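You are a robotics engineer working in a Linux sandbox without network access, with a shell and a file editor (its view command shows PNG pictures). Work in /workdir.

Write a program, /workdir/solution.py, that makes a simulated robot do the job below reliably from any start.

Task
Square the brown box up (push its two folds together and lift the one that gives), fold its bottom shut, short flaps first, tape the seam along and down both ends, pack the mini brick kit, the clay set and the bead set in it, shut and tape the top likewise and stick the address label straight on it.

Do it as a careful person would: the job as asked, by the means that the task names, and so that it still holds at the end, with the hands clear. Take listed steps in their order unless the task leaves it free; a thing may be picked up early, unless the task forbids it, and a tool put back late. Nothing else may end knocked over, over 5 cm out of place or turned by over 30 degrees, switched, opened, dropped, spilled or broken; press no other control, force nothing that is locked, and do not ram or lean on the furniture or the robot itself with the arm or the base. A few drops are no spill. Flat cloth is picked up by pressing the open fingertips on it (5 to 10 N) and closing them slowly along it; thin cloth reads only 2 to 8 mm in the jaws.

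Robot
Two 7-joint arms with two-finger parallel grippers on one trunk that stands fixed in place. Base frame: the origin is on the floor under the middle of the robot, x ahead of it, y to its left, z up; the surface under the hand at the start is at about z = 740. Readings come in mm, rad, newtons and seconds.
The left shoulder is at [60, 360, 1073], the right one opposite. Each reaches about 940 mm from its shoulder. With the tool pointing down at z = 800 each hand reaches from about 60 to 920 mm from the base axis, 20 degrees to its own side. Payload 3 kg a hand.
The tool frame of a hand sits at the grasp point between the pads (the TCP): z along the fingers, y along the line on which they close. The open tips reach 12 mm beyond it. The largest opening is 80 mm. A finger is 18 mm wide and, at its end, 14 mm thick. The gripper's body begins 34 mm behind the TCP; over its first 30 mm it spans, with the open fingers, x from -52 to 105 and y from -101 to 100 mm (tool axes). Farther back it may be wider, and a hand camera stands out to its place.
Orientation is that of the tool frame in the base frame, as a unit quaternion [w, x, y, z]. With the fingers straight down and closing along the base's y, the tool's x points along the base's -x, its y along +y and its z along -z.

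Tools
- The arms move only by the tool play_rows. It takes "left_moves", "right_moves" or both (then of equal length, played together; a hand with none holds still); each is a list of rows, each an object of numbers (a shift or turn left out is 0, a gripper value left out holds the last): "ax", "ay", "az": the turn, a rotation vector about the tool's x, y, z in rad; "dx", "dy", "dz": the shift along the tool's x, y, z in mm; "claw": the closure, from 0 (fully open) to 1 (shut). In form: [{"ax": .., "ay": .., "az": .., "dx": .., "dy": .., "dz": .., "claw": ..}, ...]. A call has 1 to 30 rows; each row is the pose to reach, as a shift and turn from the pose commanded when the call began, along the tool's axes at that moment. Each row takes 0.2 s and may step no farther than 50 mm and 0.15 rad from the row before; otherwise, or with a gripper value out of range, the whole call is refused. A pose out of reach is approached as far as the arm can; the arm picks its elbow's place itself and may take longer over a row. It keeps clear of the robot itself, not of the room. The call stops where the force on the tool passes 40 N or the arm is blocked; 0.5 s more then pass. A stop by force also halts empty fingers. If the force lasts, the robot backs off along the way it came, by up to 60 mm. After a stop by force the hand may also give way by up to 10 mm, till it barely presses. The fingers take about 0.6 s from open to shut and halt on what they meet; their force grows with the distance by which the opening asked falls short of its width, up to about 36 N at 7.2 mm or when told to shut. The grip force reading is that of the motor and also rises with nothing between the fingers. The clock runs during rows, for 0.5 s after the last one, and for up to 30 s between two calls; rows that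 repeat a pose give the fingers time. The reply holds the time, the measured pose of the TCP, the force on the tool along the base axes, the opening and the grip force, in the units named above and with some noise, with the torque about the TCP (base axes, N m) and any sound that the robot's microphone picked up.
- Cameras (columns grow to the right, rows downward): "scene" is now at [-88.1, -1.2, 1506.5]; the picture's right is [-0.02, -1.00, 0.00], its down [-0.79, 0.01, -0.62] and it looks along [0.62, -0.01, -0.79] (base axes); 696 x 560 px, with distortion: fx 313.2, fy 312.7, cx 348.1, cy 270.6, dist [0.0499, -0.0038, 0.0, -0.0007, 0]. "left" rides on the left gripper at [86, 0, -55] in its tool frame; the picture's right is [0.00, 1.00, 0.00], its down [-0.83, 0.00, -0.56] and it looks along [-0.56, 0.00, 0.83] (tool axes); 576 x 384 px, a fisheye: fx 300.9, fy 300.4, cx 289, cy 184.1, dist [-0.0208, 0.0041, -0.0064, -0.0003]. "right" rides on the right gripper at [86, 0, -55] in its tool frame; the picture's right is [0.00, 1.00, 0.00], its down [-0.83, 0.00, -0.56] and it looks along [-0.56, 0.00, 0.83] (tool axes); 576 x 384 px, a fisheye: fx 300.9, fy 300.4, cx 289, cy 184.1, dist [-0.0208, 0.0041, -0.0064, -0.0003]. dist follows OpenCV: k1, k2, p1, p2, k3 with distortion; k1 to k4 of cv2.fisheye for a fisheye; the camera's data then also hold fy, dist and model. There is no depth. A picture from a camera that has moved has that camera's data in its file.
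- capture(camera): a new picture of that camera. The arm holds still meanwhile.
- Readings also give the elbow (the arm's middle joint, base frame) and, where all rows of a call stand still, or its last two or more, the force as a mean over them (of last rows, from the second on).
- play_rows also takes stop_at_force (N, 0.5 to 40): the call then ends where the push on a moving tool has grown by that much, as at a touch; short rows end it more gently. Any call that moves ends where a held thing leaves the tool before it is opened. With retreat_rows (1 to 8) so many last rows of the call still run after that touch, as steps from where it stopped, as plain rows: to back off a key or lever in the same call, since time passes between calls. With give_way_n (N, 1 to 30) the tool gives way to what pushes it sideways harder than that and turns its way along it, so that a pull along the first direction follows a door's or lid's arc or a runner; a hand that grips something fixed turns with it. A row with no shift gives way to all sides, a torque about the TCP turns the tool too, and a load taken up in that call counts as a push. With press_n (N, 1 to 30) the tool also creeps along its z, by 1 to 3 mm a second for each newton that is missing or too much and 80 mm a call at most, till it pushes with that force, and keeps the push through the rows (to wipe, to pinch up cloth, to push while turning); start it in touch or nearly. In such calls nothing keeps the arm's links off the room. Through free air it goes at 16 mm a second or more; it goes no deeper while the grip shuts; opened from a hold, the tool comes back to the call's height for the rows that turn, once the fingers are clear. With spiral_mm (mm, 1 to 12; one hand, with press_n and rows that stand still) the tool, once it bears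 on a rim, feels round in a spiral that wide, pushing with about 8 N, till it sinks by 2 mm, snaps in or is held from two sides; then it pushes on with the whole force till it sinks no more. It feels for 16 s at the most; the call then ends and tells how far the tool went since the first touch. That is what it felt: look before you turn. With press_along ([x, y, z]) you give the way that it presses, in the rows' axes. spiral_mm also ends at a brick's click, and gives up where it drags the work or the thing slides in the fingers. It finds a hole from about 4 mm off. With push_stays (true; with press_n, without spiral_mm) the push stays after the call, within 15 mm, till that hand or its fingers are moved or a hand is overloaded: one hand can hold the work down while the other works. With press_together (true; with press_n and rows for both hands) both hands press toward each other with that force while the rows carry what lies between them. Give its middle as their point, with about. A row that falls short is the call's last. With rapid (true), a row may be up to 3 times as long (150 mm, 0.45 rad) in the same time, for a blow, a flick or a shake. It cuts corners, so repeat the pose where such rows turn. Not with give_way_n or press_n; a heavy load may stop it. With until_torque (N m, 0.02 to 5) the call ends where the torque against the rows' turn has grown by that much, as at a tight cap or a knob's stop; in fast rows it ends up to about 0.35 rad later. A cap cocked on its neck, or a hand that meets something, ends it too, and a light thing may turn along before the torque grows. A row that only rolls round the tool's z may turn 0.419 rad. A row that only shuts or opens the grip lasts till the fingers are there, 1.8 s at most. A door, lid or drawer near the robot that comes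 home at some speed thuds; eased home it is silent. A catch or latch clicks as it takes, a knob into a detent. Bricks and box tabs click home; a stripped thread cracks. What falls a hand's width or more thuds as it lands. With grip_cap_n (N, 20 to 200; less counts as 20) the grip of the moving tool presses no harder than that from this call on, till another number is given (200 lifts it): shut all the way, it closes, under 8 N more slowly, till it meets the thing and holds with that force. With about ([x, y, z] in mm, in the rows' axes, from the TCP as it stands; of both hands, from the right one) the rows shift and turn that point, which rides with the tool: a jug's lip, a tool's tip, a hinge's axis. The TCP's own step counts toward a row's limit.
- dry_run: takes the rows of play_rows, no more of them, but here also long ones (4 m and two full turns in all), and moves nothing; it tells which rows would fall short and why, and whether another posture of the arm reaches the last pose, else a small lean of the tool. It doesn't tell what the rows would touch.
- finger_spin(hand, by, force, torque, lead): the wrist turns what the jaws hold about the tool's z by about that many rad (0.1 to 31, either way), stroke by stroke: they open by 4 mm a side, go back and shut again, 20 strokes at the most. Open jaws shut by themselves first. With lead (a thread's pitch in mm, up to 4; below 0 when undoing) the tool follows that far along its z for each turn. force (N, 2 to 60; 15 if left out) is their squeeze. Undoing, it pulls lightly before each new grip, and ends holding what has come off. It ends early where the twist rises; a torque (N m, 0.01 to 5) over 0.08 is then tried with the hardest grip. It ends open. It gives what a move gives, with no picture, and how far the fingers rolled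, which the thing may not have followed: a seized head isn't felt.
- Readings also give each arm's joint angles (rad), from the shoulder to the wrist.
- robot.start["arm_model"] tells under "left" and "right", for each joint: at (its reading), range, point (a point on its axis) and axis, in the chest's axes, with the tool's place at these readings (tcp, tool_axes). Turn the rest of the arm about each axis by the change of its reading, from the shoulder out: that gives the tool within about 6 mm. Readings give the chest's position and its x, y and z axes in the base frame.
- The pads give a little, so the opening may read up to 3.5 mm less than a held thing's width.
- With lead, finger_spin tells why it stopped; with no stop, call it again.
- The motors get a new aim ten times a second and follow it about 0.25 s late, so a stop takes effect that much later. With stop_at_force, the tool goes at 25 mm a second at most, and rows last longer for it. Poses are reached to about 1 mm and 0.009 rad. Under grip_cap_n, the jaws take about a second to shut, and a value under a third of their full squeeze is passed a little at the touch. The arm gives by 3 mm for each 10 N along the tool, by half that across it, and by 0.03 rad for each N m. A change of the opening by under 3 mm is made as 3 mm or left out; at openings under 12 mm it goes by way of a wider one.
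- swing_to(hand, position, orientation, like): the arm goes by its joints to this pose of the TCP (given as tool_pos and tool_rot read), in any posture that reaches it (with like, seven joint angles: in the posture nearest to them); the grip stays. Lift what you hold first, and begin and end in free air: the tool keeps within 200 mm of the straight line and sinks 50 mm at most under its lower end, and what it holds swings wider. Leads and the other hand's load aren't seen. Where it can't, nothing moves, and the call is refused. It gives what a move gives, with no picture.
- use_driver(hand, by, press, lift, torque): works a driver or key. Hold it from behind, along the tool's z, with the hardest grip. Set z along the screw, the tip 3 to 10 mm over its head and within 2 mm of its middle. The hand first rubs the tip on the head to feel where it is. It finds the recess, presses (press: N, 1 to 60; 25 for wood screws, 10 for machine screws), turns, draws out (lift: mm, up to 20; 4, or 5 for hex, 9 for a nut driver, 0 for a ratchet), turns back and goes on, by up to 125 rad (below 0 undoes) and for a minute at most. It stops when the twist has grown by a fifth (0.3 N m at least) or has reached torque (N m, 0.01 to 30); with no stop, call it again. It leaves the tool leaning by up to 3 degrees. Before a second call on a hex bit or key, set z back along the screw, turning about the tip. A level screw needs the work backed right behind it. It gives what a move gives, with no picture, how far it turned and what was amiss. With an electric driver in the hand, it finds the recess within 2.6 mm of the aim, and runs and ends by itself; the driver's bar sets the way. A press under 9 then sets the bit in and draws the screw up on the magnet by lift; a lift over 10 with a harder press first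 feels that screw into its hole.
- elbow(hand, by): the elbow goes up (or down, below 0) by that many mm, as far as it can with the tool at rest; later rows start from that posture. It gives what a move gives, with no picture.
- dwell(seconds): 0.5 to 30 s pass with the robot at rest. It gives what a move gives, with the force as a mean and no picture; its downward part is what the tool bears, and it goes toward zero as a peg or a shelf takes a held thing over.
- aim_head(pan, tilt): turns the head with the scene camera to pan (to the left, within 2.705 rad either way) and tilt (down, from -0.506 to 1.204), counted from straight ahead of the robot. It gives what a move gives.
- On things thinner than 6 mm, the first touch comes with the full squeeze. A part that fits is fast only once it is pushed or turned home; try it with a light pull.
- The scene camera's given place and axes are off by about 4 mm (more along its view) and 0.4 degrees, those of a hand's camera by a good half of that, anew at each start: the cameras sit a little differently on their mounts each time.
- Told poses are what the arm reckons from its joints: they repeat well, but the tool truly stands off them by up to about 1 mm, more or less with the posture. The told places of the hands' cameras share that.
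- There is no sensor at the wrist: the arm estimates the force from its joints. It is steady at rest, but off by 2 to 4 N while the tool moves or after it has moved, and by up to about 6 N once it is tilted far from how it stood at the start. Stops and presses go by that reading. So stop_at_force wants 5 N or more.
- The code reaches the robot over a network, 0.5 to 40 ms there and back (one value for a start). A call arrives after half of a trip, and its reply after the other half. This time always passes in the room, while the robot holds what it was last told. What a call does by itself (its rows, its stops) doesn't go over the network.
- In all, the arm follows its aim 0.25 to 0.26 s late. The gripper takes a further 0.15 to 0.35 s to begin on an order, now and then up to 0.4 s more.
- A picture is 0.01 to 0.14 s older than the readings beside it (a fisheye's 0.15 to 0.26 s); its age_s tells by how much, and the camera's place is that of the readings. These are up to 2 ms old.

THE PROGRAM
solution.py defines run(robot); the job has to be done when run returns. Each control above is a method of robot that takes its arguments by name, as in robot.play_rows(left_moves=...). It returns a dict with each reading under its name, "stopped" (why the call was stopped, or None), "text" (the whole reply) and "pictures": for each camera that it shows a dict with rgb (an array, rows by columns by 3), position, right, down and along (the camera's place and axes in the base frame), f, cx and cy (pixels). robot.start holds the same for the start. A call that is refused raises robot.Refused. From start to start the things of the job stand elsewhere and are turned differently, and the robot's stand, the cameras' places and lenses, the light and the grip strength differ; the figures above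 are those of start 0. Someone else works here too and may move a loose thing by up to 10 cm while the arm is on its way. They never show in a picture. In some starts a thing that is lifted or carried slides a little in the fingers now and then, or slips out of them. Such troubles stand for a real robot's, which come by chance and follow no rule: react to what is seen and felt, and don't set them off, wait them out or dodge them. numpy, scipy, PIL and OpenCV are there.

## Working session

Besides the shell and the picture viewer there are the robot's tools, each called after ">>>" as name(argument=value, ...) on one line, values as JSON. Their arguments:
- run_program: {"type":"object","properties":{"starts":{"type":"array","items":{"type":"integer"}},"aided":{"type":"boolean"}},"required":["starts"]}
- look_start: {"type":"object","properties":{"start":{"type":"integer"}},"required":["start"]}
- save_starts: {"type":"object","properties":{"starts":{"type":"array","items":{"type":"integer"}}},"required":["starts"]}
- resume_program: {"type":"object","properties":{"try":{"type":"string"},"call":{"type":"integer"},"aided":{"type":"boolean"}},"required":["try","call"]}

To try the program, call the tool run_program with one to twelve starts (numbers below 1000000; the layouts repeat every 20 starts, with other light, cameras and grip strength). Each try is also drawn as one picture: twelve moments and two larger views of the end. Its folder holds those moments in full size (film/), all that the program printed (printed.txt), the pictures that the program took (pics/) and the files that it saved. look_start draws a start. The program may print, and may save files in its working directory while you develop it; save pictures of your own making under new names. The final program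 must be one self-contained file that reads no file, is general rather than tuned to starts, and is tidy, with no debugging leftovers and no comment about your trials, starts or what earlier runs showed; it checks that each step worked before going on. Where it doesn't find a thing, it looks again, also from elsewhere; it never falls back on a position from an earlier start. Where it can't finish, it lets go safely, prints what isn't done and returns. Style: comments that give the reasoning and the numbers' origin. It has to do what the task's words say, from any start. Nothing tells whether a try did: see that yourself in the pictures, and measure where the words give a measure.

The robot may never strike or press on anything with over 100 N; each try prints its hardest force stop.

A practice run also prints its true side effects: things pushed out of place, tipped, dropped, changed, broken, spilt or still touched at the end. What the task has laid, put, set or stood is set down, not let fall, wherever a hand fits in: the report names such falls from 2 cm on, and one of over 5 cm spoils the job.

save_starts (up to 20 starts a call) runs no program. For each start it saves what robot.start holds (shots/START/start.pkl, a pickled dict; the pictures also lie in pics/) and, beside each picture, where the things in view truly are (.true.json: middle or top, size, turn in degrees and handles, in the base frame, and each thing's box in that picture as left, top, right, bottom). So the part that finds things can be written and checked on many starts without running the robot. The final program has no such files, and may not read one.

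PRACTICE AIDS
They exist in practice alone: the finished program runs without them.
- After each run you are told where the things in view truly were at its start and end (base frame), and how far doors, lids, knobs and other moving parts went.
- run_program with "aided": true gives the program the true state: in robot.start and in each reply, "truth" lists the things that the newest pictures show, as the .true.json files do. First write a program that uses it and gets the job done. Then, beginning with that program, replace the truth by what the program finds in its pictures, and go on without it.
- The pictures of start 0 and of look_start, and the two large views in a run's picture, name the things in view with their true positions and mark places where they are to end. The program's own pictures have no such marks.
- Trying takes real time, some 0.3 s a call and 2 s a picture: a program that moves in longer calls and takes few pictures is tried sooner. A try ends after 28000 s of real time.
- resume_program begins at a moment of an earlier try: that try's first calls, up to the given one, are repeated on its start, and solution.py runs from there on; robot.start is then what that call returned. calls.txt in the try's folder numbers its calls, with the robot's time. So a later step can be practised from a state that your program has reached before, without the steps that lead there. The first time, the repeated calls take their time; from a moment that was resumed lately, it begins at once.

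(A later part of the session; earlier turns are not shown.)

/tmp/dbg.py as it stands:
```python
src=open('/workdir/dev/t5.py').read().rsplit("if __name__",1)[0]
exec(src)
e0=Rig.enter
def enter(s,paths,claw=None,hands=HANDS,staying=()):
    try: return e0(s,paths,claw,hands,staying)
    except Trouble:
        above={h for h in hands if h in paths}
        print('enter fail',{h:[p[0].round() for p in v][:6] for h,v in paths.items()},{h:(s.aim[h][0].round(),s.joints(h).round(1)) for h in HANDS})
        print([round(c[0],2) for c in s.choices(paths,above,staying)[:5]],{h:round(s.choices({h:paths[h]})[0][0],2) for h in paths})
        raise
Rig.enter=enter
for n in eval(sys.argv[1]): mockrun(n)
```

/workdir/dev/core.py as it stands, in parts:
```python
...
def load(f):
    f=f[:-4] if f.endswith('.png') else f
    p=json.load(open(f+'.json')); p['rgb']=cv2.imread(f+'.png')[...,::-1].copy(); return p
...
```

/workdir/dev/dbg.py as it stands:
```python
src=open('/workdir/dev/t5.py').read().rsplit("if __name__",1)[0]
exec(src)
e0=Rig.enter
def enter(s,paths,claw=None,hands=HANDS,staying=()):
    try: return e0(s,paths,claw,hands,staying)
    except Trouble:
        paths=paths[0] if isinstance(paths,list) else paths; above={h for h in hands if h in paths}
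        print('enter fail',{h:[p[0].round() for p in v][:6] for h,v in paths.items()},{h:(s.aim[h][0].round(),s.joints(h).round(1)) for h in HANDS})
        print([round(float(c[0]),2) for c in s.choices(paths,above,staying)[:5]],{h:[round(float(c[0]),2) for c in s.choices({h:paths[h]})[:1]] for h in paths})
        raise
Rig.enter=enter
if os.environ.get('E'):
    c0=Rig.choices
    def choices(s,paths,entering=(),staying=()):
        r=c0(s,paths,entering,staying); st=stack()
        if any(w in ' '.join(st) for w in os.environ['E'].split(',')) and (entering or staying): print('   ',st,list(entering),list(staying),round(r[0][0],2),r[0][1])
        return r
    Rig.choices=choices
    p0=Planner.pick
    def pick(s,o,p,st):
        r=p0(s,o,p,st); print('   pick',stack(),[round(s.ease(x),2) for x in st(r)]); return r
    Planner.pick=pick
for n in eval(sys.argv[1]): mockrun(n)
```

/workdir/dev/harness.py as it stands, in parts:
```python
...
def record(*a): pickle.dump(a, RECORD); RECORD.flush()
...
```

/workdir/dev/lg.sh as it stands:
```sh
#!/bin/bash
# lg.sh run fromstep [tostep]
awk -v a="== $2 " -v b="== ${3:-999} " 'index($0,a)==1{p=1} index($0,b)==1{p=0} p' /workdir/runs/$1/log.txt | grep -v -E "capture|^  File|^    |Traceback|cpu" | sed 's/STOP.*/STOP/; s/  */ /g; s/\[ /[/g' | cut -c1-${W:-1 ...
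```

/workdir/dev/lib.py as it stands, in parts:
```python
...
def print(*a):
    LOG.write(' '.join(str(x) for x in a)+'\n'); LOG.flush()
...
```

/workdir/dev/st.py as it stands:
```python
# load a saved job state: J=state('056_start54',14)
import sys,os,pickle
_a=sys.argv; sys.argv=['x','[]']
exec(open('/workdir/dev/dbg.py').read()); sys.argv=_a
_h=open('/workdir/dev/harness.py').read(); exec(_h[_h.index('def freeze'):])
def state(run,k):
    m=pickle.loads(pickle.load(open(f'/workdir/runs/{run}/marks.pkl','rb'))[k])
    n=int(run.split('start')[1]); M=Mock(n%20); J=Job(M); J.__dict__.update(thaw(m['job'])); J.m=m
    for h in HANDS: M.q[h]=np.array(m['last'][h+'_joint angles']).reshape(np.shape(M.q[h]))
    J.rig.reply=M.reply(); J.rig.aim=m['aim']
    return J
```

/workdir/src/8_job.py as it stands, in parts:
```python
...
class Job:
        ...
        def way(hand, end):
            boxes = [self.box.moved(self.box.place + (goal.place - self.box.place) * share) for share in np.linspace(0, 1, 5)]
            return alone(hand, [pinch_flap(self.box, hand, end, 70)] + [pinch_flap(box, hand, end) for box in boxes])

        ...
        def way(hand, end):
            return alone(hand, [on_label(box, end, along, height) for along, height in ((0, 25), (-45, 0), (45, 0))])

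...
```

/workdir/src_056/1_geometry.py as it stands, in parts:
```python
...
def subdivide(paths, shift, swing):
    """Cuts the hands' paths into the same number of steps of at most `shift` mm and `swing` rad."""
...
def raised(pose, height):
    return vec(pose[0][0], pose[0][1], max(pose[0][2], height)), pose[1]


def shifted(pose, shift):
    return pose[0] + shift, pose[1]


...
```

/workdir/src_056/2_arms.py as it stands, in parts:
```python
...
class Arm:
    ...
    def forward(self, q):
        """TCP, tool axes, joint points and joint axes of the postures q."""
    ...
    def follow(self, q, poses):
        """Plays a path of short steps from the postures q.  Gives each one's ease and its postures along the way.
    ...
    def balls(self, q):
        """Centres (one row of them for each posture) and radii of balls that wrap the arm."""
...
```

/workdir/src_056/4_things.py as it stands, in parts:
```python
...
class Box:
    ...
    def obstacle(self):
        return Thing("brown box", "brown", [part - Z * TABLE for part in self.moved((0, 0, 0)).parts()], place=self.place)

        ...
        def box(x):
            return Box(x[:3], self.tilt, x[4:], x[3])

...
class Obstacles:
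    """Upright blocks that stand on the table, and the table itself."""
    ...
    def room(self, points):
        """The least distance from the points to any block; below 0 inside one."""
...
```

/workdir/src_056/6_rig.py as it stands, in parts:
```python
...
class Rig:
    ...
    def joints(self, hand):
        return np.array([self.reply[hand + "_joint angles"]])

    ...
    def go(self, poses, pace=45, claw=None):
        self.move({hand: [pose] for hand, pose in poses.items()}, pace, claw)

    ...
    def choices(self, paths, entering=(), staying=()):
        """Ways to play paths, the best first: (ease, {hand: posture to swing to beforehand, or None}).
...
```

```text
truly, at the end (base frame, mm): brown box middle [511.0, -166.0, 792.0], turned -113.0 degrees; address label middle [388.0, -124.0, 845.0], turned 157.0 degrees; brown box left top flap middle [463.0, -62.0, 839.0], turned to 89.9 degrees (shut 90.0, open 0.0); brown box right top flap middle [398.0, -206.0, 839.0], turned to 89.9 degrees (shut 90.0, open 0.0); brown box left wall middle [478.0, -22.0, 792.0], turned to 87.9 degrees (shut 90.0, open 0.0); label feeder middle [546.0, 120.0, 777.0], turned -90.0 degrees; brown box back top flap middle [389.0, -120.0, 843.0], turned to 90.2 degrees (shut 90.0, open 0.0); brown box front top flap middle [471.0, -149.0, 843.0], turned to 90.2 degrees (shut 90.0, open 0.0); brown box right wall middle [382.0, -246.0, 792.0], turned to 87.9 degrees (shut 90.0, open 0.0); brown box back wall middle [349.0, -102.0, 792.0], turned to 92.1 degrees (shut 90.0, open 0.0); red tape gun middle [421.0, -604.0, 769.0], turned 0.0 degrees
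truly, parts that move: brown box back top flap turns from 90 (shut) to 0 (open) degrees: 0 at the start, -82.7 to 90.3 on the way, 90.2 at the end; brown box back wall turns from 90 (shut) to 0 (open) degrees: 178 at the start, 45.2 to 178 on the way, 92.1 at the end; brown box front top flap turns from 90 (shut) to 0 (open) degrees: 0 at the start, -82.6 to 90.4 on the way, 90.2 at the end; brown box left top flap turns from 90 (shut) to 0 (open) degrees: 0 at the start, -0.1 to 119.9 on the way, 89.9 at the end; brown box back bottom flap turns from 90 (shut) to 0 (open) degrees: 0 at the start, 0 to 90.5 on the way, 90 at the end; brown box left wall turns from 90 (shut) to 0 (open) degrees: 2 at the start, 2 to 134.8 on the way, 87.9 at the end; brown box front bottom flap turns from 90 (shut) to 0 (open) degrees: 0 at the start, 0 to 90.4 on the way, 90 at the end; brown box left bottom flap turns from 90 (shut) to 0 (open) degrees: 0 at the start, 0 to 162.7 on the way, 89.7 at the end
[8 start_tape call 176] Could not shut and tape the bottom: the tape gun has slipped in the fingers.
The box is packed, taped and labelled.

start 67: the program ran to its end; ended at 808 s after 642 calls; force stops 0; side effects: none; picture: runs/057_start67/film.png
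truly, at the start (base frame, mm): brown box middle [470.0, -155.0, 742.0], turned -90.0 degrees; mini brick kit middle [314.0, 197.0, 760.0], turned 87.0 degrees; brown box inside top [425.0, -155.0, 828.0], turned -90.0 degrees; clay set middle [426.0, 196.0, 760.0], turned -67.0 degrees; bead set middle [692.0, -53.0, 757.0], turned 8.0 degrees; address label middle [570.0, 120.0, 815.0], turned -90.0 degrees; label feeder middle [596.0, 120.0, 777.0], turned -90.0 degrees; brown box back top flap middle [564.0, -325.0, 752.0], turned to 0.0 degrees (shut 90.0, open 0.0); brown box back wall middle [470.0, -325.0, 752.0], turned to 178.0 degrees (shut 90.0, open 0.0); box leaflet middle [869.0, -260.0, 873.0], turned -90.0 degrees; brown box front top flap middle [564.0, -155.0, 742.0], turned to 0.0 degrees (shut 90.0, open 0.0); brown box left top flap middle [560.0, -120.0, 749.0], turned to 0.0 degrees (shut 90.0, open 0.0); brown box left wall middle [470.0, -120.0, 749.0], turned to 2.0 degrees (shut 90.0, open 0.0); brown box back bottom flap middle [376.0, -325.0, 752.0], turned to 0.0 degrees (shut 90.0, open 0.0); brown box front bottom flap middle [376.0, -155.0, 742.0], turned to 0.0 degrees (shut 90.0, open 0.0); red tape gun middle [479.0, -596.0, 769.0], turned 10.0 degrees
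truly, at the end (base frame, mm): brown box middle [513.0, -174.0, 792.0], turned -111.0 degrees; address label middle [390.0, -138.0, 845.0], turned 159.0 degrees; brown box left top flap middle [461.0, -72.0, 839.0], turned to 89.9 degrees (shut 90.0, open 0.0); brown box right top flap middle [402.0, -218.0, 839.0], turned to 89.9 degrees (shut 90.0, open 0.0); brown box left wall middle [475.0, -31.0, 792.0], turned to 88.3 degrees (shut 90.0, open 0.0); brown box front top flap middle [473.0, -158.0, 843.0], turned to 90.2 degrees (shut 90.0, open 0.0); label feeder middle [596.0, 120.0, 777.0], turned -90.0 degrees; brown box right wall middle [388.0, -259.0, 792.0], turned to 88.3 degrees (shut 90.0, open 0.0); brown box back top flap middle [390.0, -131.0, 843.0], turned to 90.2 degrees (shut 90.0, open 0.0); red tape gun middle [482.0, -596.0, 769.0], turned 11.0 degrees; brown box back wall middle [350.0, -116.0, 792.0], turned to 91.7 degrees (shut 90.0, open 0.0)
truly, parts that move: brown box back top flap turns from 90 (shut) to 0 (open) degrees: 0 at the start, -82.5 to 90.3 on the way, 90.2 at the end; brown box back wall turns from 90 (shut) to 0 (open) degrees: 178 at the start, 45 to 178 on the way, 91.7 at the end; brown box front top flap turns from 90 (shut) to 0 (open) degrees: 0 at the start, -82.7 to 90.4 on the way, 90.2 at the end; brown box left top flap turns from 90 (shut) to 0 (open) degrees: 0 at the start, 0 to 116.9 on the way, 89.9 at the end; brown box left wall turns from 90 (shut) to 0 (open) degrees: 2 at the start, 2 to 135 on the way, 88.3 at the end; brown box back bottom flap turns from 90 (shut) to 0 (open) degrees: 0 at the start, 0 to 90.5 on the way, 90 at the end; brown box front bottom flap turns from 90 (shut) to 0 (open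) degrees: 0 at the start, 0 to 90.4 on the way, 90 at the end; brown box left bottom flap turns from 90 (shut) to 0 (open) degrees: 0 at the start, 0 to 162.7 on the way, 89.7 at the end
The box is packed, taped and labelled.

start 68: the program ran to its end; ended at 903 s after 730 calls; force stops 0; side effects: none; picture: runs/057_start68/film.png
truly, at the start (base frame, mm): brown box middle [471.0, -131.0, 742.0], turned -70.0 degrees; mini brick kit middle [467.0, 75.0, 760.0], turned -12.0 degrees; brown box inside top [429.0, -146.0, 828.0], turned -70.0 degrees; clay set middle [505.0, 243.0, 760.0], turned -63.0 degrees; bead set middle [757.0, -34.0, 757.0], turned -101.0 degrees; address label middle [634.0, 149.0, 815.0], turned -87.0 degrees; brown box back top flap middle [618.0, -257.0, 752.0], turned to 0.0 degrees (shut 90.0, open 0.0); brown box back wall middle [530.0, -290.0, 752.0], turned to 178.0 degrees (shut 90.0, open 0.0); label feeder middle [660.0, 150.0, 777.0], turned -87.0 degrees; brown box front top flap middle [559.0, -98.0, 742.0], turned to 0.0 degrees (shut 90.0, open 0.0); brown box back bottom flap middle [442.0, -323.0, 752.0], turned to 0.0 degrees (shut 90.0, open 0.0); red tape gun middle [634.0, -491.0, 769.0], turned 34.0 degrees; brown box left top flap middle [543.0, -66.0, 749.0], turned to 0.0 degrees (shut 90.0, open 0.0); brown box left wall middle [458.0, -98.0, 749.0], turned to 2.0 degrees (shut 90.0, open 0.0); box leaflet middle [939.0, -214.0, 873.0], turned -89.0 degrees; brown box front bottom flap middle [383.0, -163.0, 742.0], turned to 0.0 degrees (shut 90.0, open 0.0)
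truly, at the end (base frame, mm): brown box middle [512.0, -178.0, 792.0], turned -112.0 degrees; address label middle [391.0, -138.0, 845.0], turned 158.0 degrees; brown box left top flap middle [461.0, -75.0, 839.0], turned to 89.9 degrees (shut 90.0, open 0.0); brown box right top flap middle [400.0, -220.0, 839.0], turned to 89.9 degrees (shut 90.0, open 0.0); brown box left wall middle [476.0, -35.0, 792.0], turned to 88.3 degrees (shut 90.0, open 0.0); brown box front top flap middle [472.0, -162.0, 843.0], turned to 90.2 degrees (shut 90.0, open 0.0); brown box back top flap middle [389.0, -134.0, 843.0], turned to 90.2 degrees (shut 90.0, open 0.0); brown box right wall middle [384.0, -261.0, 792.0], turned to 88.3 degrees (shut 90.0, open 0.0); label feeder middle [660.0, 150.0, 777.0], turned -87.0 degrees; red tape gun middle [632.0, -493.0, 769.0], turned 36.0 degrees; brown box back wall middle [349.0, -117.0, 792.0], turned to 91.7 degrees (shut 90.0, open 0.0)
truly, parts that move: brown box back top flap turns from 90 (shut) to 0 (open) degrees: 0 at the start, -82.8 to 90.3 on the way, 90.2 at the end; brown box back wall turns from 90 (shut) to 0 (open) degrees: 178 at the start, 45.3 to 178 on the way, 91.7 at the end; brown box front top flap turns from 90 (shut) to 0 (open) degrees: 0 at the start, -81.4 to 90.4 on the way, 90.2 at the end; brown box back bottom flap turns from 90 (shut) to 0 (open) degrees: 0 at the start, 0 to 90.5 on the way, 90 at the end; brown box left top flap turns from 90 (shut) to 0 (open) degrees: 0 at the start, 0 to 118.1 on the way, 89.9 at the end; brown box left wall turns from 90 (shut) to 0 (open) degrees: 2 at the start, 2 to 134.7 on the way, 88.3 at the end; brown box front bottom flap turns from 90 (shut) to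 0 (open) degrees: 0 at the start, 0 to 90.4 on the way, 90 at the end; brown box left bottom flap turns from 90 (shut) to 0 (open) degrees: 0 at the start, 0 to 161.6 on the way, 89.7 at the end
[19 pack_set call 464] Could not pack the bead set: the bead set is not seen in the box.
The box is packed, taped and labelled.
```

```bash
cd /workdir; for r in 61 66; do W=200 dev/lg.sh 057_start$r 7 | grep -v dry | sed 's/box\[.*//; s/L\[[^]]*\] F\[[^]]*\] w[0-9.]*//' | awk 'NR>7 && NR<26'; done; W=190 dev/lg.sh 057_start60 15 16 | sed 's/box\[.*//' | grep -v -E "dry| feel " | head -50
```

```text
 #139 170s take_gun  R[452 -570 769] F[-1 0 0] w31.9 
 #140 171s grip  R[451 -569 769] F[1 -1 1] w21.8 gun@[-30 18 10] y10 t0 g35 
 #141 175s take_gun  R[378 -564 885] F[3 0 -2] w26.8 gun@[-27 3 11] y63 t92 g31 
== 8 start_tape (call 141, 175s)
 #142 177s start_tape  R[377 -563 1064] F[3 1 -4] w26.5 gun@[-27 4 12] y63 t92 g35 
<run_path>.Trouble: the tape gun has slipped in the fingers

 #143 178s clear_hands  R[377 -563 1094] F[3 2 -3] w26.5 gun@[-27 4 12] y63 t92 g35 
 #144 179s put_back  R[377 -563 1064] F[3 2 -2] w26.5 gun@[-27 4 12] y63 t92 g35 
 #145 180s rise  R[378 -564 1129] F[1 1 -2] w26.5 gun@[-26 3 12] y63 t92 g35 
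 #146 182s swing swing_to  R[378 -564 1130] F[2 2 -3] w26.5 T[-0.4 -0.1 0.3] gun@[-26 4 12] y63 t92 g35 qr[-0.1 0.5 -0.6 1.6 -0. 2.7 -2.1] 
 #148 184s set_down  R[377 -564 884] F[3 2 -1] w26.5 T[-0.3 -0.3 0.2] gun@[-27 4 12] y63 t92 g35 
 #149 188s set_down  R[448 -570 785] F[-1 -1 -4] w25.0 gun@[-23 8 16] y-6 t1 g35 
 #150 188s feel  R[448 -570 782] F[-1 -1 -5] w25.0 gun@[-22 8 16] y-6 t1 g35 
 #151 189s feel  R[448 -569 779] F[0 -1 -3] w25.0 gun@[-23 9 16] y-6 t1 g35 
 #152 190s feel  R[447 -570 778] F[0 0 2] w25.0 gun@[-23 9 16] y-6 t0 g34 
 #153 191s grip  R[447 -570 776] F[-1 0 0] w39.0 
 #154 192s set_down  R[448 -569 868] F[-2 -1 0] w39.0 
 #173 219s take_gun  R[403 -619 768] F[-1 0 1] w31.6 T[-0.5 0.2 0.1] 
 #174 220s grip  R[403 -619 769] F[1 3 0] w22.0 T[-0.5 0.3 0.2] gun@[-28 18 8] y10 t0 g21 
 #175 224s take_gun  R[386 -568 886] F[0 1 -3] w41.6 T[-0.3 0.1 0.5] gun@[-31 -19 8] y63 t91 g13 
== 8 start_tape (call 175, 224s)
 #176 226s start_tape  R[385 -568 1063] F[-1 0 -2] w33.6 T[-0.5 0.2 0.3] gun@[-31 -8 6] y63 t92 g20 
<run_path>.Trouble: the tape gun has slipped in the fingers

 #177 227s clear_hands  R[386 -568 1093] F[1 0 -3] w31.6 T[-0.3 0.1 0.3] gun@[-32 -5 7] y63 t93 g22 
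 #178 228s put_back  R[386 -567 1064] F[0 2 -2] w31.2 T[-0.3 0.1 0.5] gun@[-31 -4 7] y63 t93 g22 
 #179 229s rise  R[385 -568 1130] F[0 1 -2] w31.0 T[-0.4 0.1 0.4] gun@[-31 -4 7] y63 t93 g22 
 #180 231s swing swing_to  R[386 -567 1130] F[0 0 -3] w30.8 T[-0.4 0.1 0.1] gun@[-31 -4 7] y63 t93 g23 qr[-0.1 0.6 -0.6 1.6 -0. 2.7 -2.2] 
 #182 233s set_down  R[386 -567 884] F[-1 0 0] w30.6 T[-0.5 -0.2 0.5] gun@[-30 -3 7] y63 t93 g22 
 #183 236s set_down  R[400 -620 785] F[0 1 1] w25.0 T[-0.4 0.3 0.1] gun@[-24 10 15] y-4 t5 g22 
 #184 237s feel  R[400 -620 783] F[-1 1 0] w24.8 T[-0.5 0. 0.3] gun@[-24 10 14] y-3 t4 g22 
 #185 238s feel  R[400 -620 780] F[0 0 0] w24.6 T[-0.4 0.3 0.3] gun@[-25 10 13] y-3 t3 g22 
 #186 239s feel  R[400 -620 777] F[-1 2 0] w24.6 T[-0.6 -0. 0. ] gun@[-25 11 13] y-2 t1 g22 
 #187 239s feel  R[400 -620 774] F[0 0 0] w24.4 T[-0.5 0. 0. ] gun@[-25 11 12] y-2 t1 g22 
 #188 240s feel  R[399 -620 772] F[-1 0 4] w24.4 T[-0.4 -0.1 0.3] gun@[-25 11 12] y-2 t0 g22 
== 15 bring_near (call 295, 348s)
 #296 356s enter L[595 15 1131] F[1 -2 1] w65.9 R[500 -440 1131] F[0 -1 -1] w65.9 
 #298 358s close_in L[636 6 861] F[-2 -2 1] w65.9 T[0.3 -0.4 0. ] 
 find clay set: [606.9 0.2 4.6] (0.0s) err [-4.1 -1.8 -0.4]
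 #301 361s close_in L[632 2 803] F[0 -2 1] w65.9 
 find clay set: [606.5 0.3 4.6] (0.0s) err [-4.5 -1.7 -0.4]
 #303 363s take L[607 0 782] F[0 -1 1] w65.9 
 #304 365s grip L[607 0 782] F[1 0 1] w51.9 set@[4 2 22] y-176 t0 g20 
 #305 366s take L[607 1 811] F[2 -1 -2] w51.9 set@[4 1 21] y-176 t0 g21 
 #306 368s set_down L[690 5 876] F[0 -1 0] w51.9 set@[4 1 22] y-176 t0 g21 
 #307 369s set_down L[690 4 798] F[1 0 0] w51.9 set@[4 1 22] y-176 t0 g21 
 #316 377s grip L[690 4 782] F[-1 -1 2] w65.5 T[0.3 -0.2 0.3] 
 #317 378s set_down L[690 4 882] F[-1 -2 -1] w65.5 
 #318 381s rise L[617 48 1131] F[1 -1 1] w65.5 R[501 -440 1130] F[0 -1 -1] w65.9 
 #319 386s enter L[491 130 1130] F[1 -1 -1] w54.2 T[0.5 0.2 -0.2] R[676 -170 1131] F[-2 -2 0] w54.2 
 #321 388s close_in R[692 -189 861] F[0 -1 1] w54.2 
 find bead set: [680.3 -171.7 129.6] (0.0s) err [3.3 -0.7 -0.4]
 #324 391s close_in R[697 -191 803] F[1 -1 0] w54.2 
 find bead set: [680.1 -171.6 129.6] (0.0s) err [3.1 -0.6 -0.4]
 #326 394s take R[683 -171 772] F[0 -1 1] w54.2 
 #327 396s grip R[683 -170 773] F[1 -2 0] w39.4 set@[-3 0 16] y129 t0 g19 
 #328 397s take R[680 -172 797] F[0 0 -1] w39.4 set@[-3 0 16] y129 t1 g19 
 #329 400s set_down R[696 -250 876] F[0 0 -2] w39.4 set@[-3 0 16] y70 t1 g19 
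 #330 401s set_down R[696 -250 782] F[-1 -1 -1] w39.4 set@[-3 0 16] y70 t1 g18 
<run_path>.Stopped: stopped in row 1 (right hand): the arm was blocked (forearm on something outside); the commanded pose is now the measured one

 #338 408s clear_hands R[701 -249 803] F[0 -3 -2] w39.4 set@[-3 0 16] y70 t1 g19 
 #339 411s set_down R[680 -171 1009] F[1 -1 -2] w39.4 set@[-3 0 16] y129 t1 g19 
 #340 414s set_down R[680 -173 780] F[0 0 -1] w39.4 set@[-3 0 15] y129 t1 g18 
 #345 419s grip R[680 -172 773] F[0 -1 0] w53.0 
 #346 420s set_down R[680 -172 864] F[-2 -1 -1] w53.0 
 #347 422s rise R[681 -172 1129] F[0 -1 -1] w53.0 
 #348 423s grip R[681 -172 1128] F[0 -1 -1] w80.0 
 #349 424s clear_hands L[491 130 1161] F[-1 -2 -2] w54.2 
 #350 426s grip L[491 130 1161] F[-1 -2 -2] w80.0 
 #351 430s enter L[490 120 1130] F[-1 -2 1] w80.0 T[0.4 -0.2 -0.1] R[501 -440 1129] F[0 -1 0] w80.0 
 find tape gun: [473.3 -599.5 11.6] (0.0s) err [-2.7 -2.5 1.6]
 #356 431s enter L[536 60 1130] F[-1 -1 0] w80.0 R[536 -421 1130] F[0 -2 0] w80.0 
 refit [479.9 -180.6 87.1] -> [480.1 -179.8 86.9] skew 2.1 flaps [79. 82. 69. 69. 3. 3. 2. 3.] match 0.89 true [481. -180. 792. -92. 90.]
 #361 432s enter L[491 119 1130] F[1 -1 2] w80.0 R[502 -440 1130] F[1 -3 0] w80.0 
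 find brick kit: [346. 147.1 97.7] (0.1s) err [-1. 3.1 -2.3]
 find clay set: [692.6 7.7 3.1] (0.1s) err [-1.4 2.7 -0.9]
 find bead set: NO (0.1s)
 #366 434s enter L[401 190 1160] F[0 -3 0] w80.0 T[0.6 0.1 -0.2] R[411 -370 1160] F[0 -1 -1] w80.0 
 find bead set: NO (0.1s)
 #371 437s enter L[548 66 1160] F[-1 -2 -1] w80.0 T[0.5 -0.1 0. ] R[591 -509 1160] F[0 -1 -1] w80.0 
 find bead set: [675.2 -169.1 127.4] (0.1s) err [-2.8 0.9 -1.6]
== 15 bring_near (call 375, 437s)
 #376 446s enter L[490 130 1130] F[-1 -1 1] w53.8 R[676 -170 1129] F[1 0 0] w53.8 
 #378 448s close_in R[690 -190 859] F[0 -1 0] w53.8 
```

```bash
cd /workdir; cat > /tmp/b.py <<'E'
exec(open('/workdir/dev/st.py').read())
np.set_printoptions(suppress=True,precision=2,linewidth=200)
for run in ('057_start61','057_start66'):
    J=state(run,8); rig=J.rig; way=J.held['right']; print(rig.joints('right'))
    rig.go({'right':way[3]}); print(rig.joints('right'))
    w=way[-3:]; w=w[:-1]+[shifted(w[-1],Z*16)]; hand='right'
    level = [raised(rig.aim[hand], w[0][0][2]), raised(w[0], rig.aim[hand][0][2])]
    print(rig.choices({hand: level + w}, staying=[hand])[0][0])
    steps=subdivide({'h':[rig.aim[hand]]+level+w},40,.14)['h']; e,tr=rig.arms[hand].follow(rig.joints(hand),steps); print(e,tr[::3,0])
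print(rig.arms[hand].low,rig.arms[hand].high)
E
OMP_NUM_THREADS=1 python /tmp/b.py; grep -E "^  #(326|330|331|337) " runs/057_start60/log.txt | cut -c1-400;  grep -E "blocked" runs/057_start60/log.txt | cut -c1-300; grep -E "set_down swing|swing swing_to" -B1 runs/057_start6[2-4]/log.txt | grep -c "gun@"
```

```text
[[-0.75  0.88  0.18  1.63 -0.    2.29 -1.68]]
  #326 394s take R[ 683 -171  772] F[ 0 -1  1] w54.2 
  #330 401s set_down R[ 696 -250  782] F[-1 -1 -1] w39.4 set@[-3  0 16] y70 t1 g18 
  #331 402s feel R[ 696 -250  780] F[ 0 -1 -1] w39.4 set@[-3  0 16] y70 t1 g19 
  #337 406s feel R[ 702 -248  775] F[ 0 -1  0] w39.4 set@[-3  0 16] y70 t1 g19 gap278(11, 6) ql[-1.4 -1.   1.3  1.8  0.8  2.  -0.2] qr[-0.5  0.9  0.7  1.7 -0.8  0.8 -0.6] STOP stopped in row 1 (right hand): the arm was blocked (forearm on something outside); the commanded pose is now the measured one box[ 568 -181 792] y-92 w89 b90,90,90,90 t-0,-0,1,0 
  #337 406s feel R[ 702 -248  775] F[ 0 -1  0] w39.4 set@[-3  0 16] y70 t1 g19 gap278(11, 6) ql[-1.4 -1.   1.3  1.8  0.8  2.  -0.2] qr[-0.5  0.9  0.7  1.7 -0.8  0.8 -0.6] STOP stopped in row 1 (right hand): the arm was blocked (forearm on something outside); the commanded pose is now the measured on
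<run_path>.Stopped: stopped in row 1 (right hand): the arm was blocked (forearm on something outside); the commanded pose is now the measured one
  #383 454s take R[ 685 -172  772] F[ 0  0 -2] w53.8 gap252(15, 20) ql[-1.4 -1.   1.3  1.8  0.8  2.  -0.2] qr[-0.5  1.1  1.   1.7 -1.2  1.  -1.4] STOP stopped in row 2 (right hand): the arm was blocked (forearm on something outside); the commanded pose is now the measured one box[ 569 -181 792] y-92
  #446 519s grip R[ 700 -192  775] F[-2 -2 -1] w47.2 gap251(15, 9) ql[-1.4 -0.9  1.3  1.8  0.8  2.  -0.2] qr[-0.3  0.9  0.6  1.7 -0.8  0.8 -1.5] STOP stopped in row 1 (right hand): the arm was blocked (forearm on something outside); the commanded pose is now the measured one 
  #517 592s feel R[ 702 -249  774] F[-1 -2 -1] w39.0 set@[-4  1 15] y67 t1 g21 gap254(15, 9) ql[-1.4 -0.9  1.3  1.8  0.8  2.  -0.2] qr[-0.1  0.8  0.3  1.8 -0.4  0.6 -0.8] STOP stopped in row 1 (right hand): the arm was blocked (forearm on something outside); the commanded pose is now the measured on
<run_path>.Stopped: stopped in row 1 (right hand): the arm was blocked (forearm on something outside); the commanded pose is now the measured one
2Traceback (most recent call last):
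  File "/tmp/b.py", line 5, in <module>
    rig.go({'right':way[3]}); print(rig.joints('right'))
    ~~~~~~^^^^^^^^^^^^^^^^^^
  File "/workdir/src/6_rig.py", line 62, in go
    self.move({hand: [pose] for hand, pose in poses.items()}, pace, claw)
    ~~~~~~~~~^^^^^^^^^^^^^^^^^^^^^^^^^^^^^^^^^^^^^^^^^^^^^^^^^^^^^^^^^^^^
  File "/workdir/src/6_rig.py", line 59, in move
    raise Stopped(reply["stopped"] or "a pose was out of reach")
Stopped: a pose was out of reach
```

```bash
cd /workdir; grep -n "s\.[a-zA-Z]* *=" dev/mock.py | head; sed -n '/class Mock/,$p' dev/mock.py | head -50 | cut -c1-260
```

```text
27:        s.start=pickle.load(open(f'/workdir/shots/{n%20}/start.pkl','rb')); s.arms={h:Arm(s.start,h) for h in HANDS}
28:        s.q={h:np.array([s.start[h+'_joint angles']]) for h in HANDS}; s.cmd={h:(np.array(s.start[h+'_tool_pos']),q2R(s.start[h+'_tool_rot'])) for h in HANDS}
29:        s.w={h:80. for h in HANDS}; s.t=0; s.calls=0; s.swings=0; s.gap=999; s.room=9
48:                if rm<s.room: s.room=rm; s.lim=f"{stack()} {h} row {i} {p.round()} {s.q[h][0]}"
52:                s.gap=d.min(); f=sys._getframe(); st=[]
56:                s.where=f"{st} row {i} balls {[int(x) for x in np.unravel_index(d.argmin(),d.shape)]} L{s.cmd['left'][0].round()} {s.q['left'][0]} R{s.cmd['right'][0].round()} {s.q['right'][0]}"
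class Mock:
    class Refused(Exception): pass
    def __init__(s,n):
        s.start=pickle.load(open(f'/workdir/shots/{n%20}/start.pkl','rb')); s.arms={h:Arm(s.start,h) for h in HANDS}
        s.q={h:np.array([s.start[h+'_joint angles']]) for h in HANDS}; s.cmd={h:(np.array(s.start[h+'_tool_pos']),q2R(s.start[h+'_tool_rot'])) for h in HANDS}
        s.w={h:80. for h in HANDS}; s.t=0; s.calls=0; s.swings=0; s.gap=999; s.room=9
    def reply(s,text=''):
        s.calls+=1; r=dict(stopped=None,text=text,clock=round(s.t,1))
        for h in HANDS:
            p,R,_,_=s.arms[h].forward(s.q[h]); x,y,z,w=Rotation.from_matrix(R[0]).as_quat()
            r.update({h+'_tool_pos':p[0].tolist(),h+'_tool_rot':[w,x,y,z],h+'_ft_force':[0,0,0],h+'_wrist_torque':[0,0,0],h+'_grip_width':s.w[h],h+'_joint angles':s.q[h][0].tolist()})
        return r
    def play_rows(s,**kw):
        rows={h:kw[h+'_moves'] for h in HANDS if h+'_moves' in kw}; base=dict(s.cmd); s.t+=.5
        assert len({len(r) for r in rows.values()})==1
        for i in range(len(next(iter(rows.values())))):
            s.t+=.2
            for h in rows:
                r=rows[h][i]; p=base[h][0]+base[h][1]@[r['dx'],r['dy'],r['dz']]; R=base[h][1]@Rotation.from_rotvec([r['ax'],r['ay'],r['az']]).as_matrix()
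                assert norm(p-s.cmd[h][0])<50 and norm(rotvec(R.T@s.cmd[h][1]))<.15
                s.cmd[h]=(p,R)
                if 'claw' in r: assert 0<=r['claw']<=1; s.w[h]=80*(1-r['claw'])
                for _ in range(5): s.q[h],miss=s.arms[h].approach(s.q[h],(p,R))
                a=s.arms[h]; rm=np.minimum(s.q[h]-a.low,a.high-s.q[h]).min()
                if rm<s.room: s.room=rm; s.lim=f"{stack()} {h} row {i} {p.round()} {s.q[h][0]}"
                if miss[0]>.01: return s.reply(f'{h} out of reach {s.q[h]}')
            (cl,rl),(cr,rr)=(s.arms[h].balls(s.q[h]) for h in HANDS); d=cdist(cl[0],cr[0])-rl[:,None]-rr
            if d.min()<s.gap:
                s.gap=d.min(); f=sys._getframe(); st=[]
                while f: 
                    if f.f_code.co_filename.endswith(('8_job.py',)): st.append(f'{f.f_code.co_name}:{f.f_lineno}')
                    f=f.f_back
                s.where=f"{st} row {i} balls {[int(x) for x in np.unravel_index(d.argmin(),d.shape)]} L{s.cmd['left'][0].round()} {s.q['left'][0]} R{s.cmd['right'][0].round()} {s.q['right'][0]}"
        return s.reply()
    def swing_to(s,hand,position,orientation,like):
        s.q[hand]=np.array([like]); s.cmd[hand]=(np.array(position),q2R(orientation)); s.t+=3; s.swings+=1
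        for _ in range(20): s.q[hand],_m=s.arms[hand].approach(s.q[hand],s.cmd[hand])
        return s.reply()
    def dry_run(s,**k): return dict(text='')
    def dwell(s,seconds): s.t+=seconds; return s.reply()
    def aim_head(s,**k): return s.reply()
```

```bash
cd /workdir; sed -i "s/J.rig.aim=m\['aim'\]/J.rig.aim=m['aim']; M.cmd=dict(m['aim'])/" dev/st.py; OMP_NUM_THREADS=1 python /tmp/b.py; cat > /tmp/c.py <<'E'
exec(open('/workdir/dev/st.py').read())
np.set_printoptions(suppress=True,precision=0,linewidth=200)
import glob
def recs(run):
    f=open(f'/workdir/runs/{run}/record.pkl','rb')
    while True:
        try: yield pickle.load(f)
        except EOFError: return
J=state('057_start60',15); arm=J.rig.arms['right']
R=[r for r in recs('057_start60') if r[0]=='rows' and r[3]]
B=Obstacles([J.box.obstacle()]); L=Obstacles([J.leaflet]); print(J.leaflet.place)
for r in R:
    q=np.array([r[2]['right'][1]]); c,rad=arm.balls(q); t,_,pts,ax=arm.forward(q)
    print(t[0],'elbow',pts[0,3],'wrist',pts[0,5],(ax[0,5]*100),'box',{k:round(B.room(c[0,k:k+1])-rad[k]) for k in (2,3,8,9,12,13)},'leaf',min(round(L.room(c[0,k:k+1])-rad[k]) for k in range(21)))
E
OMP_NUM_THREADS=1 python /tmp/c.py
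```

```text
[[-0.75  0.88  0.18  1.63 -0.    2.29 -1.68]]
[[-0.78  0.55  0.2   1.68  0.06  2.57 -1.67]]
-0.0929001941091537
[-0.09] [[-0.78  0.55  0.2   1.68  0.06  2.57 -1.67]
 [-0.77  0.6   0.2   1.69  0.05  2.5  -1.67]
 [-0.76  0.8   0.19  1.67  0.01  2.33 -1.68]
 [-0.78  0.75  0.15  1.75  0.1   2.05 -1.59]
 [-0.79  0.55  0.12  1.98  0.22  1.65 -1.5 ]
 [-0.78  0.35  0.11  2.25  0.35  1.19 -1.44]
 [-0.74  0.22  0.14  2.5   0.54  0.67 -1.42]
 [-0.77  0.27  0.37  2.6   1.1   0.09 -1.7 ]]
[[-0.71  0.89  0.13  1.59  0.01  2.31 -1.71]]
[[-0.72  0.57  0.15  1.63  0.05  2.59 -1.7 ]]
0.023652460961996323
[0.02] [[-0.72  0.57  0.15  1.63  0.05  2.59 -1.7 ]
 [-0.72  0.63  0.15  1.65  0.04  2.52 -1.7 ]
 [-0.71  0.82  0.14  1.62  0.01  2.35 -1.71]
 [-0.73  0.77  0.09  1.71  0.09  2.08 -1.63]
 [-0.76  0.56  0.04  1.96  0.2   1.67 -1.55]
 [-0.76  0.35  0.02  2.24  0.32  1.22 -1.5 ]
 [-0.75  0.22  0.03  2.5   0.51  0.71 -1.51]
 [-0.8   0.23  0.23  2.62  1.14  0.18 -1.88]]
[-2.86 -1.73 -2.86  0.1  -2.86 -0.58 -3.65] [2.86 1.73 2.86 3.04 2.86 3.12 2.08]
[ 777. -261.   -1.]
[ 701. -247.  775.] elbow [ 344. -444. 1211.] wrist [ 629. -302.  980.] [-61.  79.  -0.] box {2: 231, 3: 156, 8: 4, 9: 63, 12: 42, 13: 84} leaf 13
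[ 686. -172.  773.] elbow [ 358. -460. 1161.] wrist [ 629. -241.  979.] [-78.  62.  -0.] box {2: 190, 3: 119, 8: -2, 9: 44, 12: 42, 13: 55} leaf 36
[ 700. -192.  775.] elbow [ 353. -405. 1211.] wrist [ 630. -249.  981.] [-65.  76.  -1.] box {2: 216, 3: 144, 8: 2, 9: 63, 12: 40, 13: 69} leaf 25
[ 702. -249.  774.] elbow [ 339. -373. 1243.] wrist [ 617. -286.  979.] [-40.  92.  -0.] box {2: 236, 3: 161, 8: 0, 9: 71, 12: 24, 13: 78} leaf 14
```

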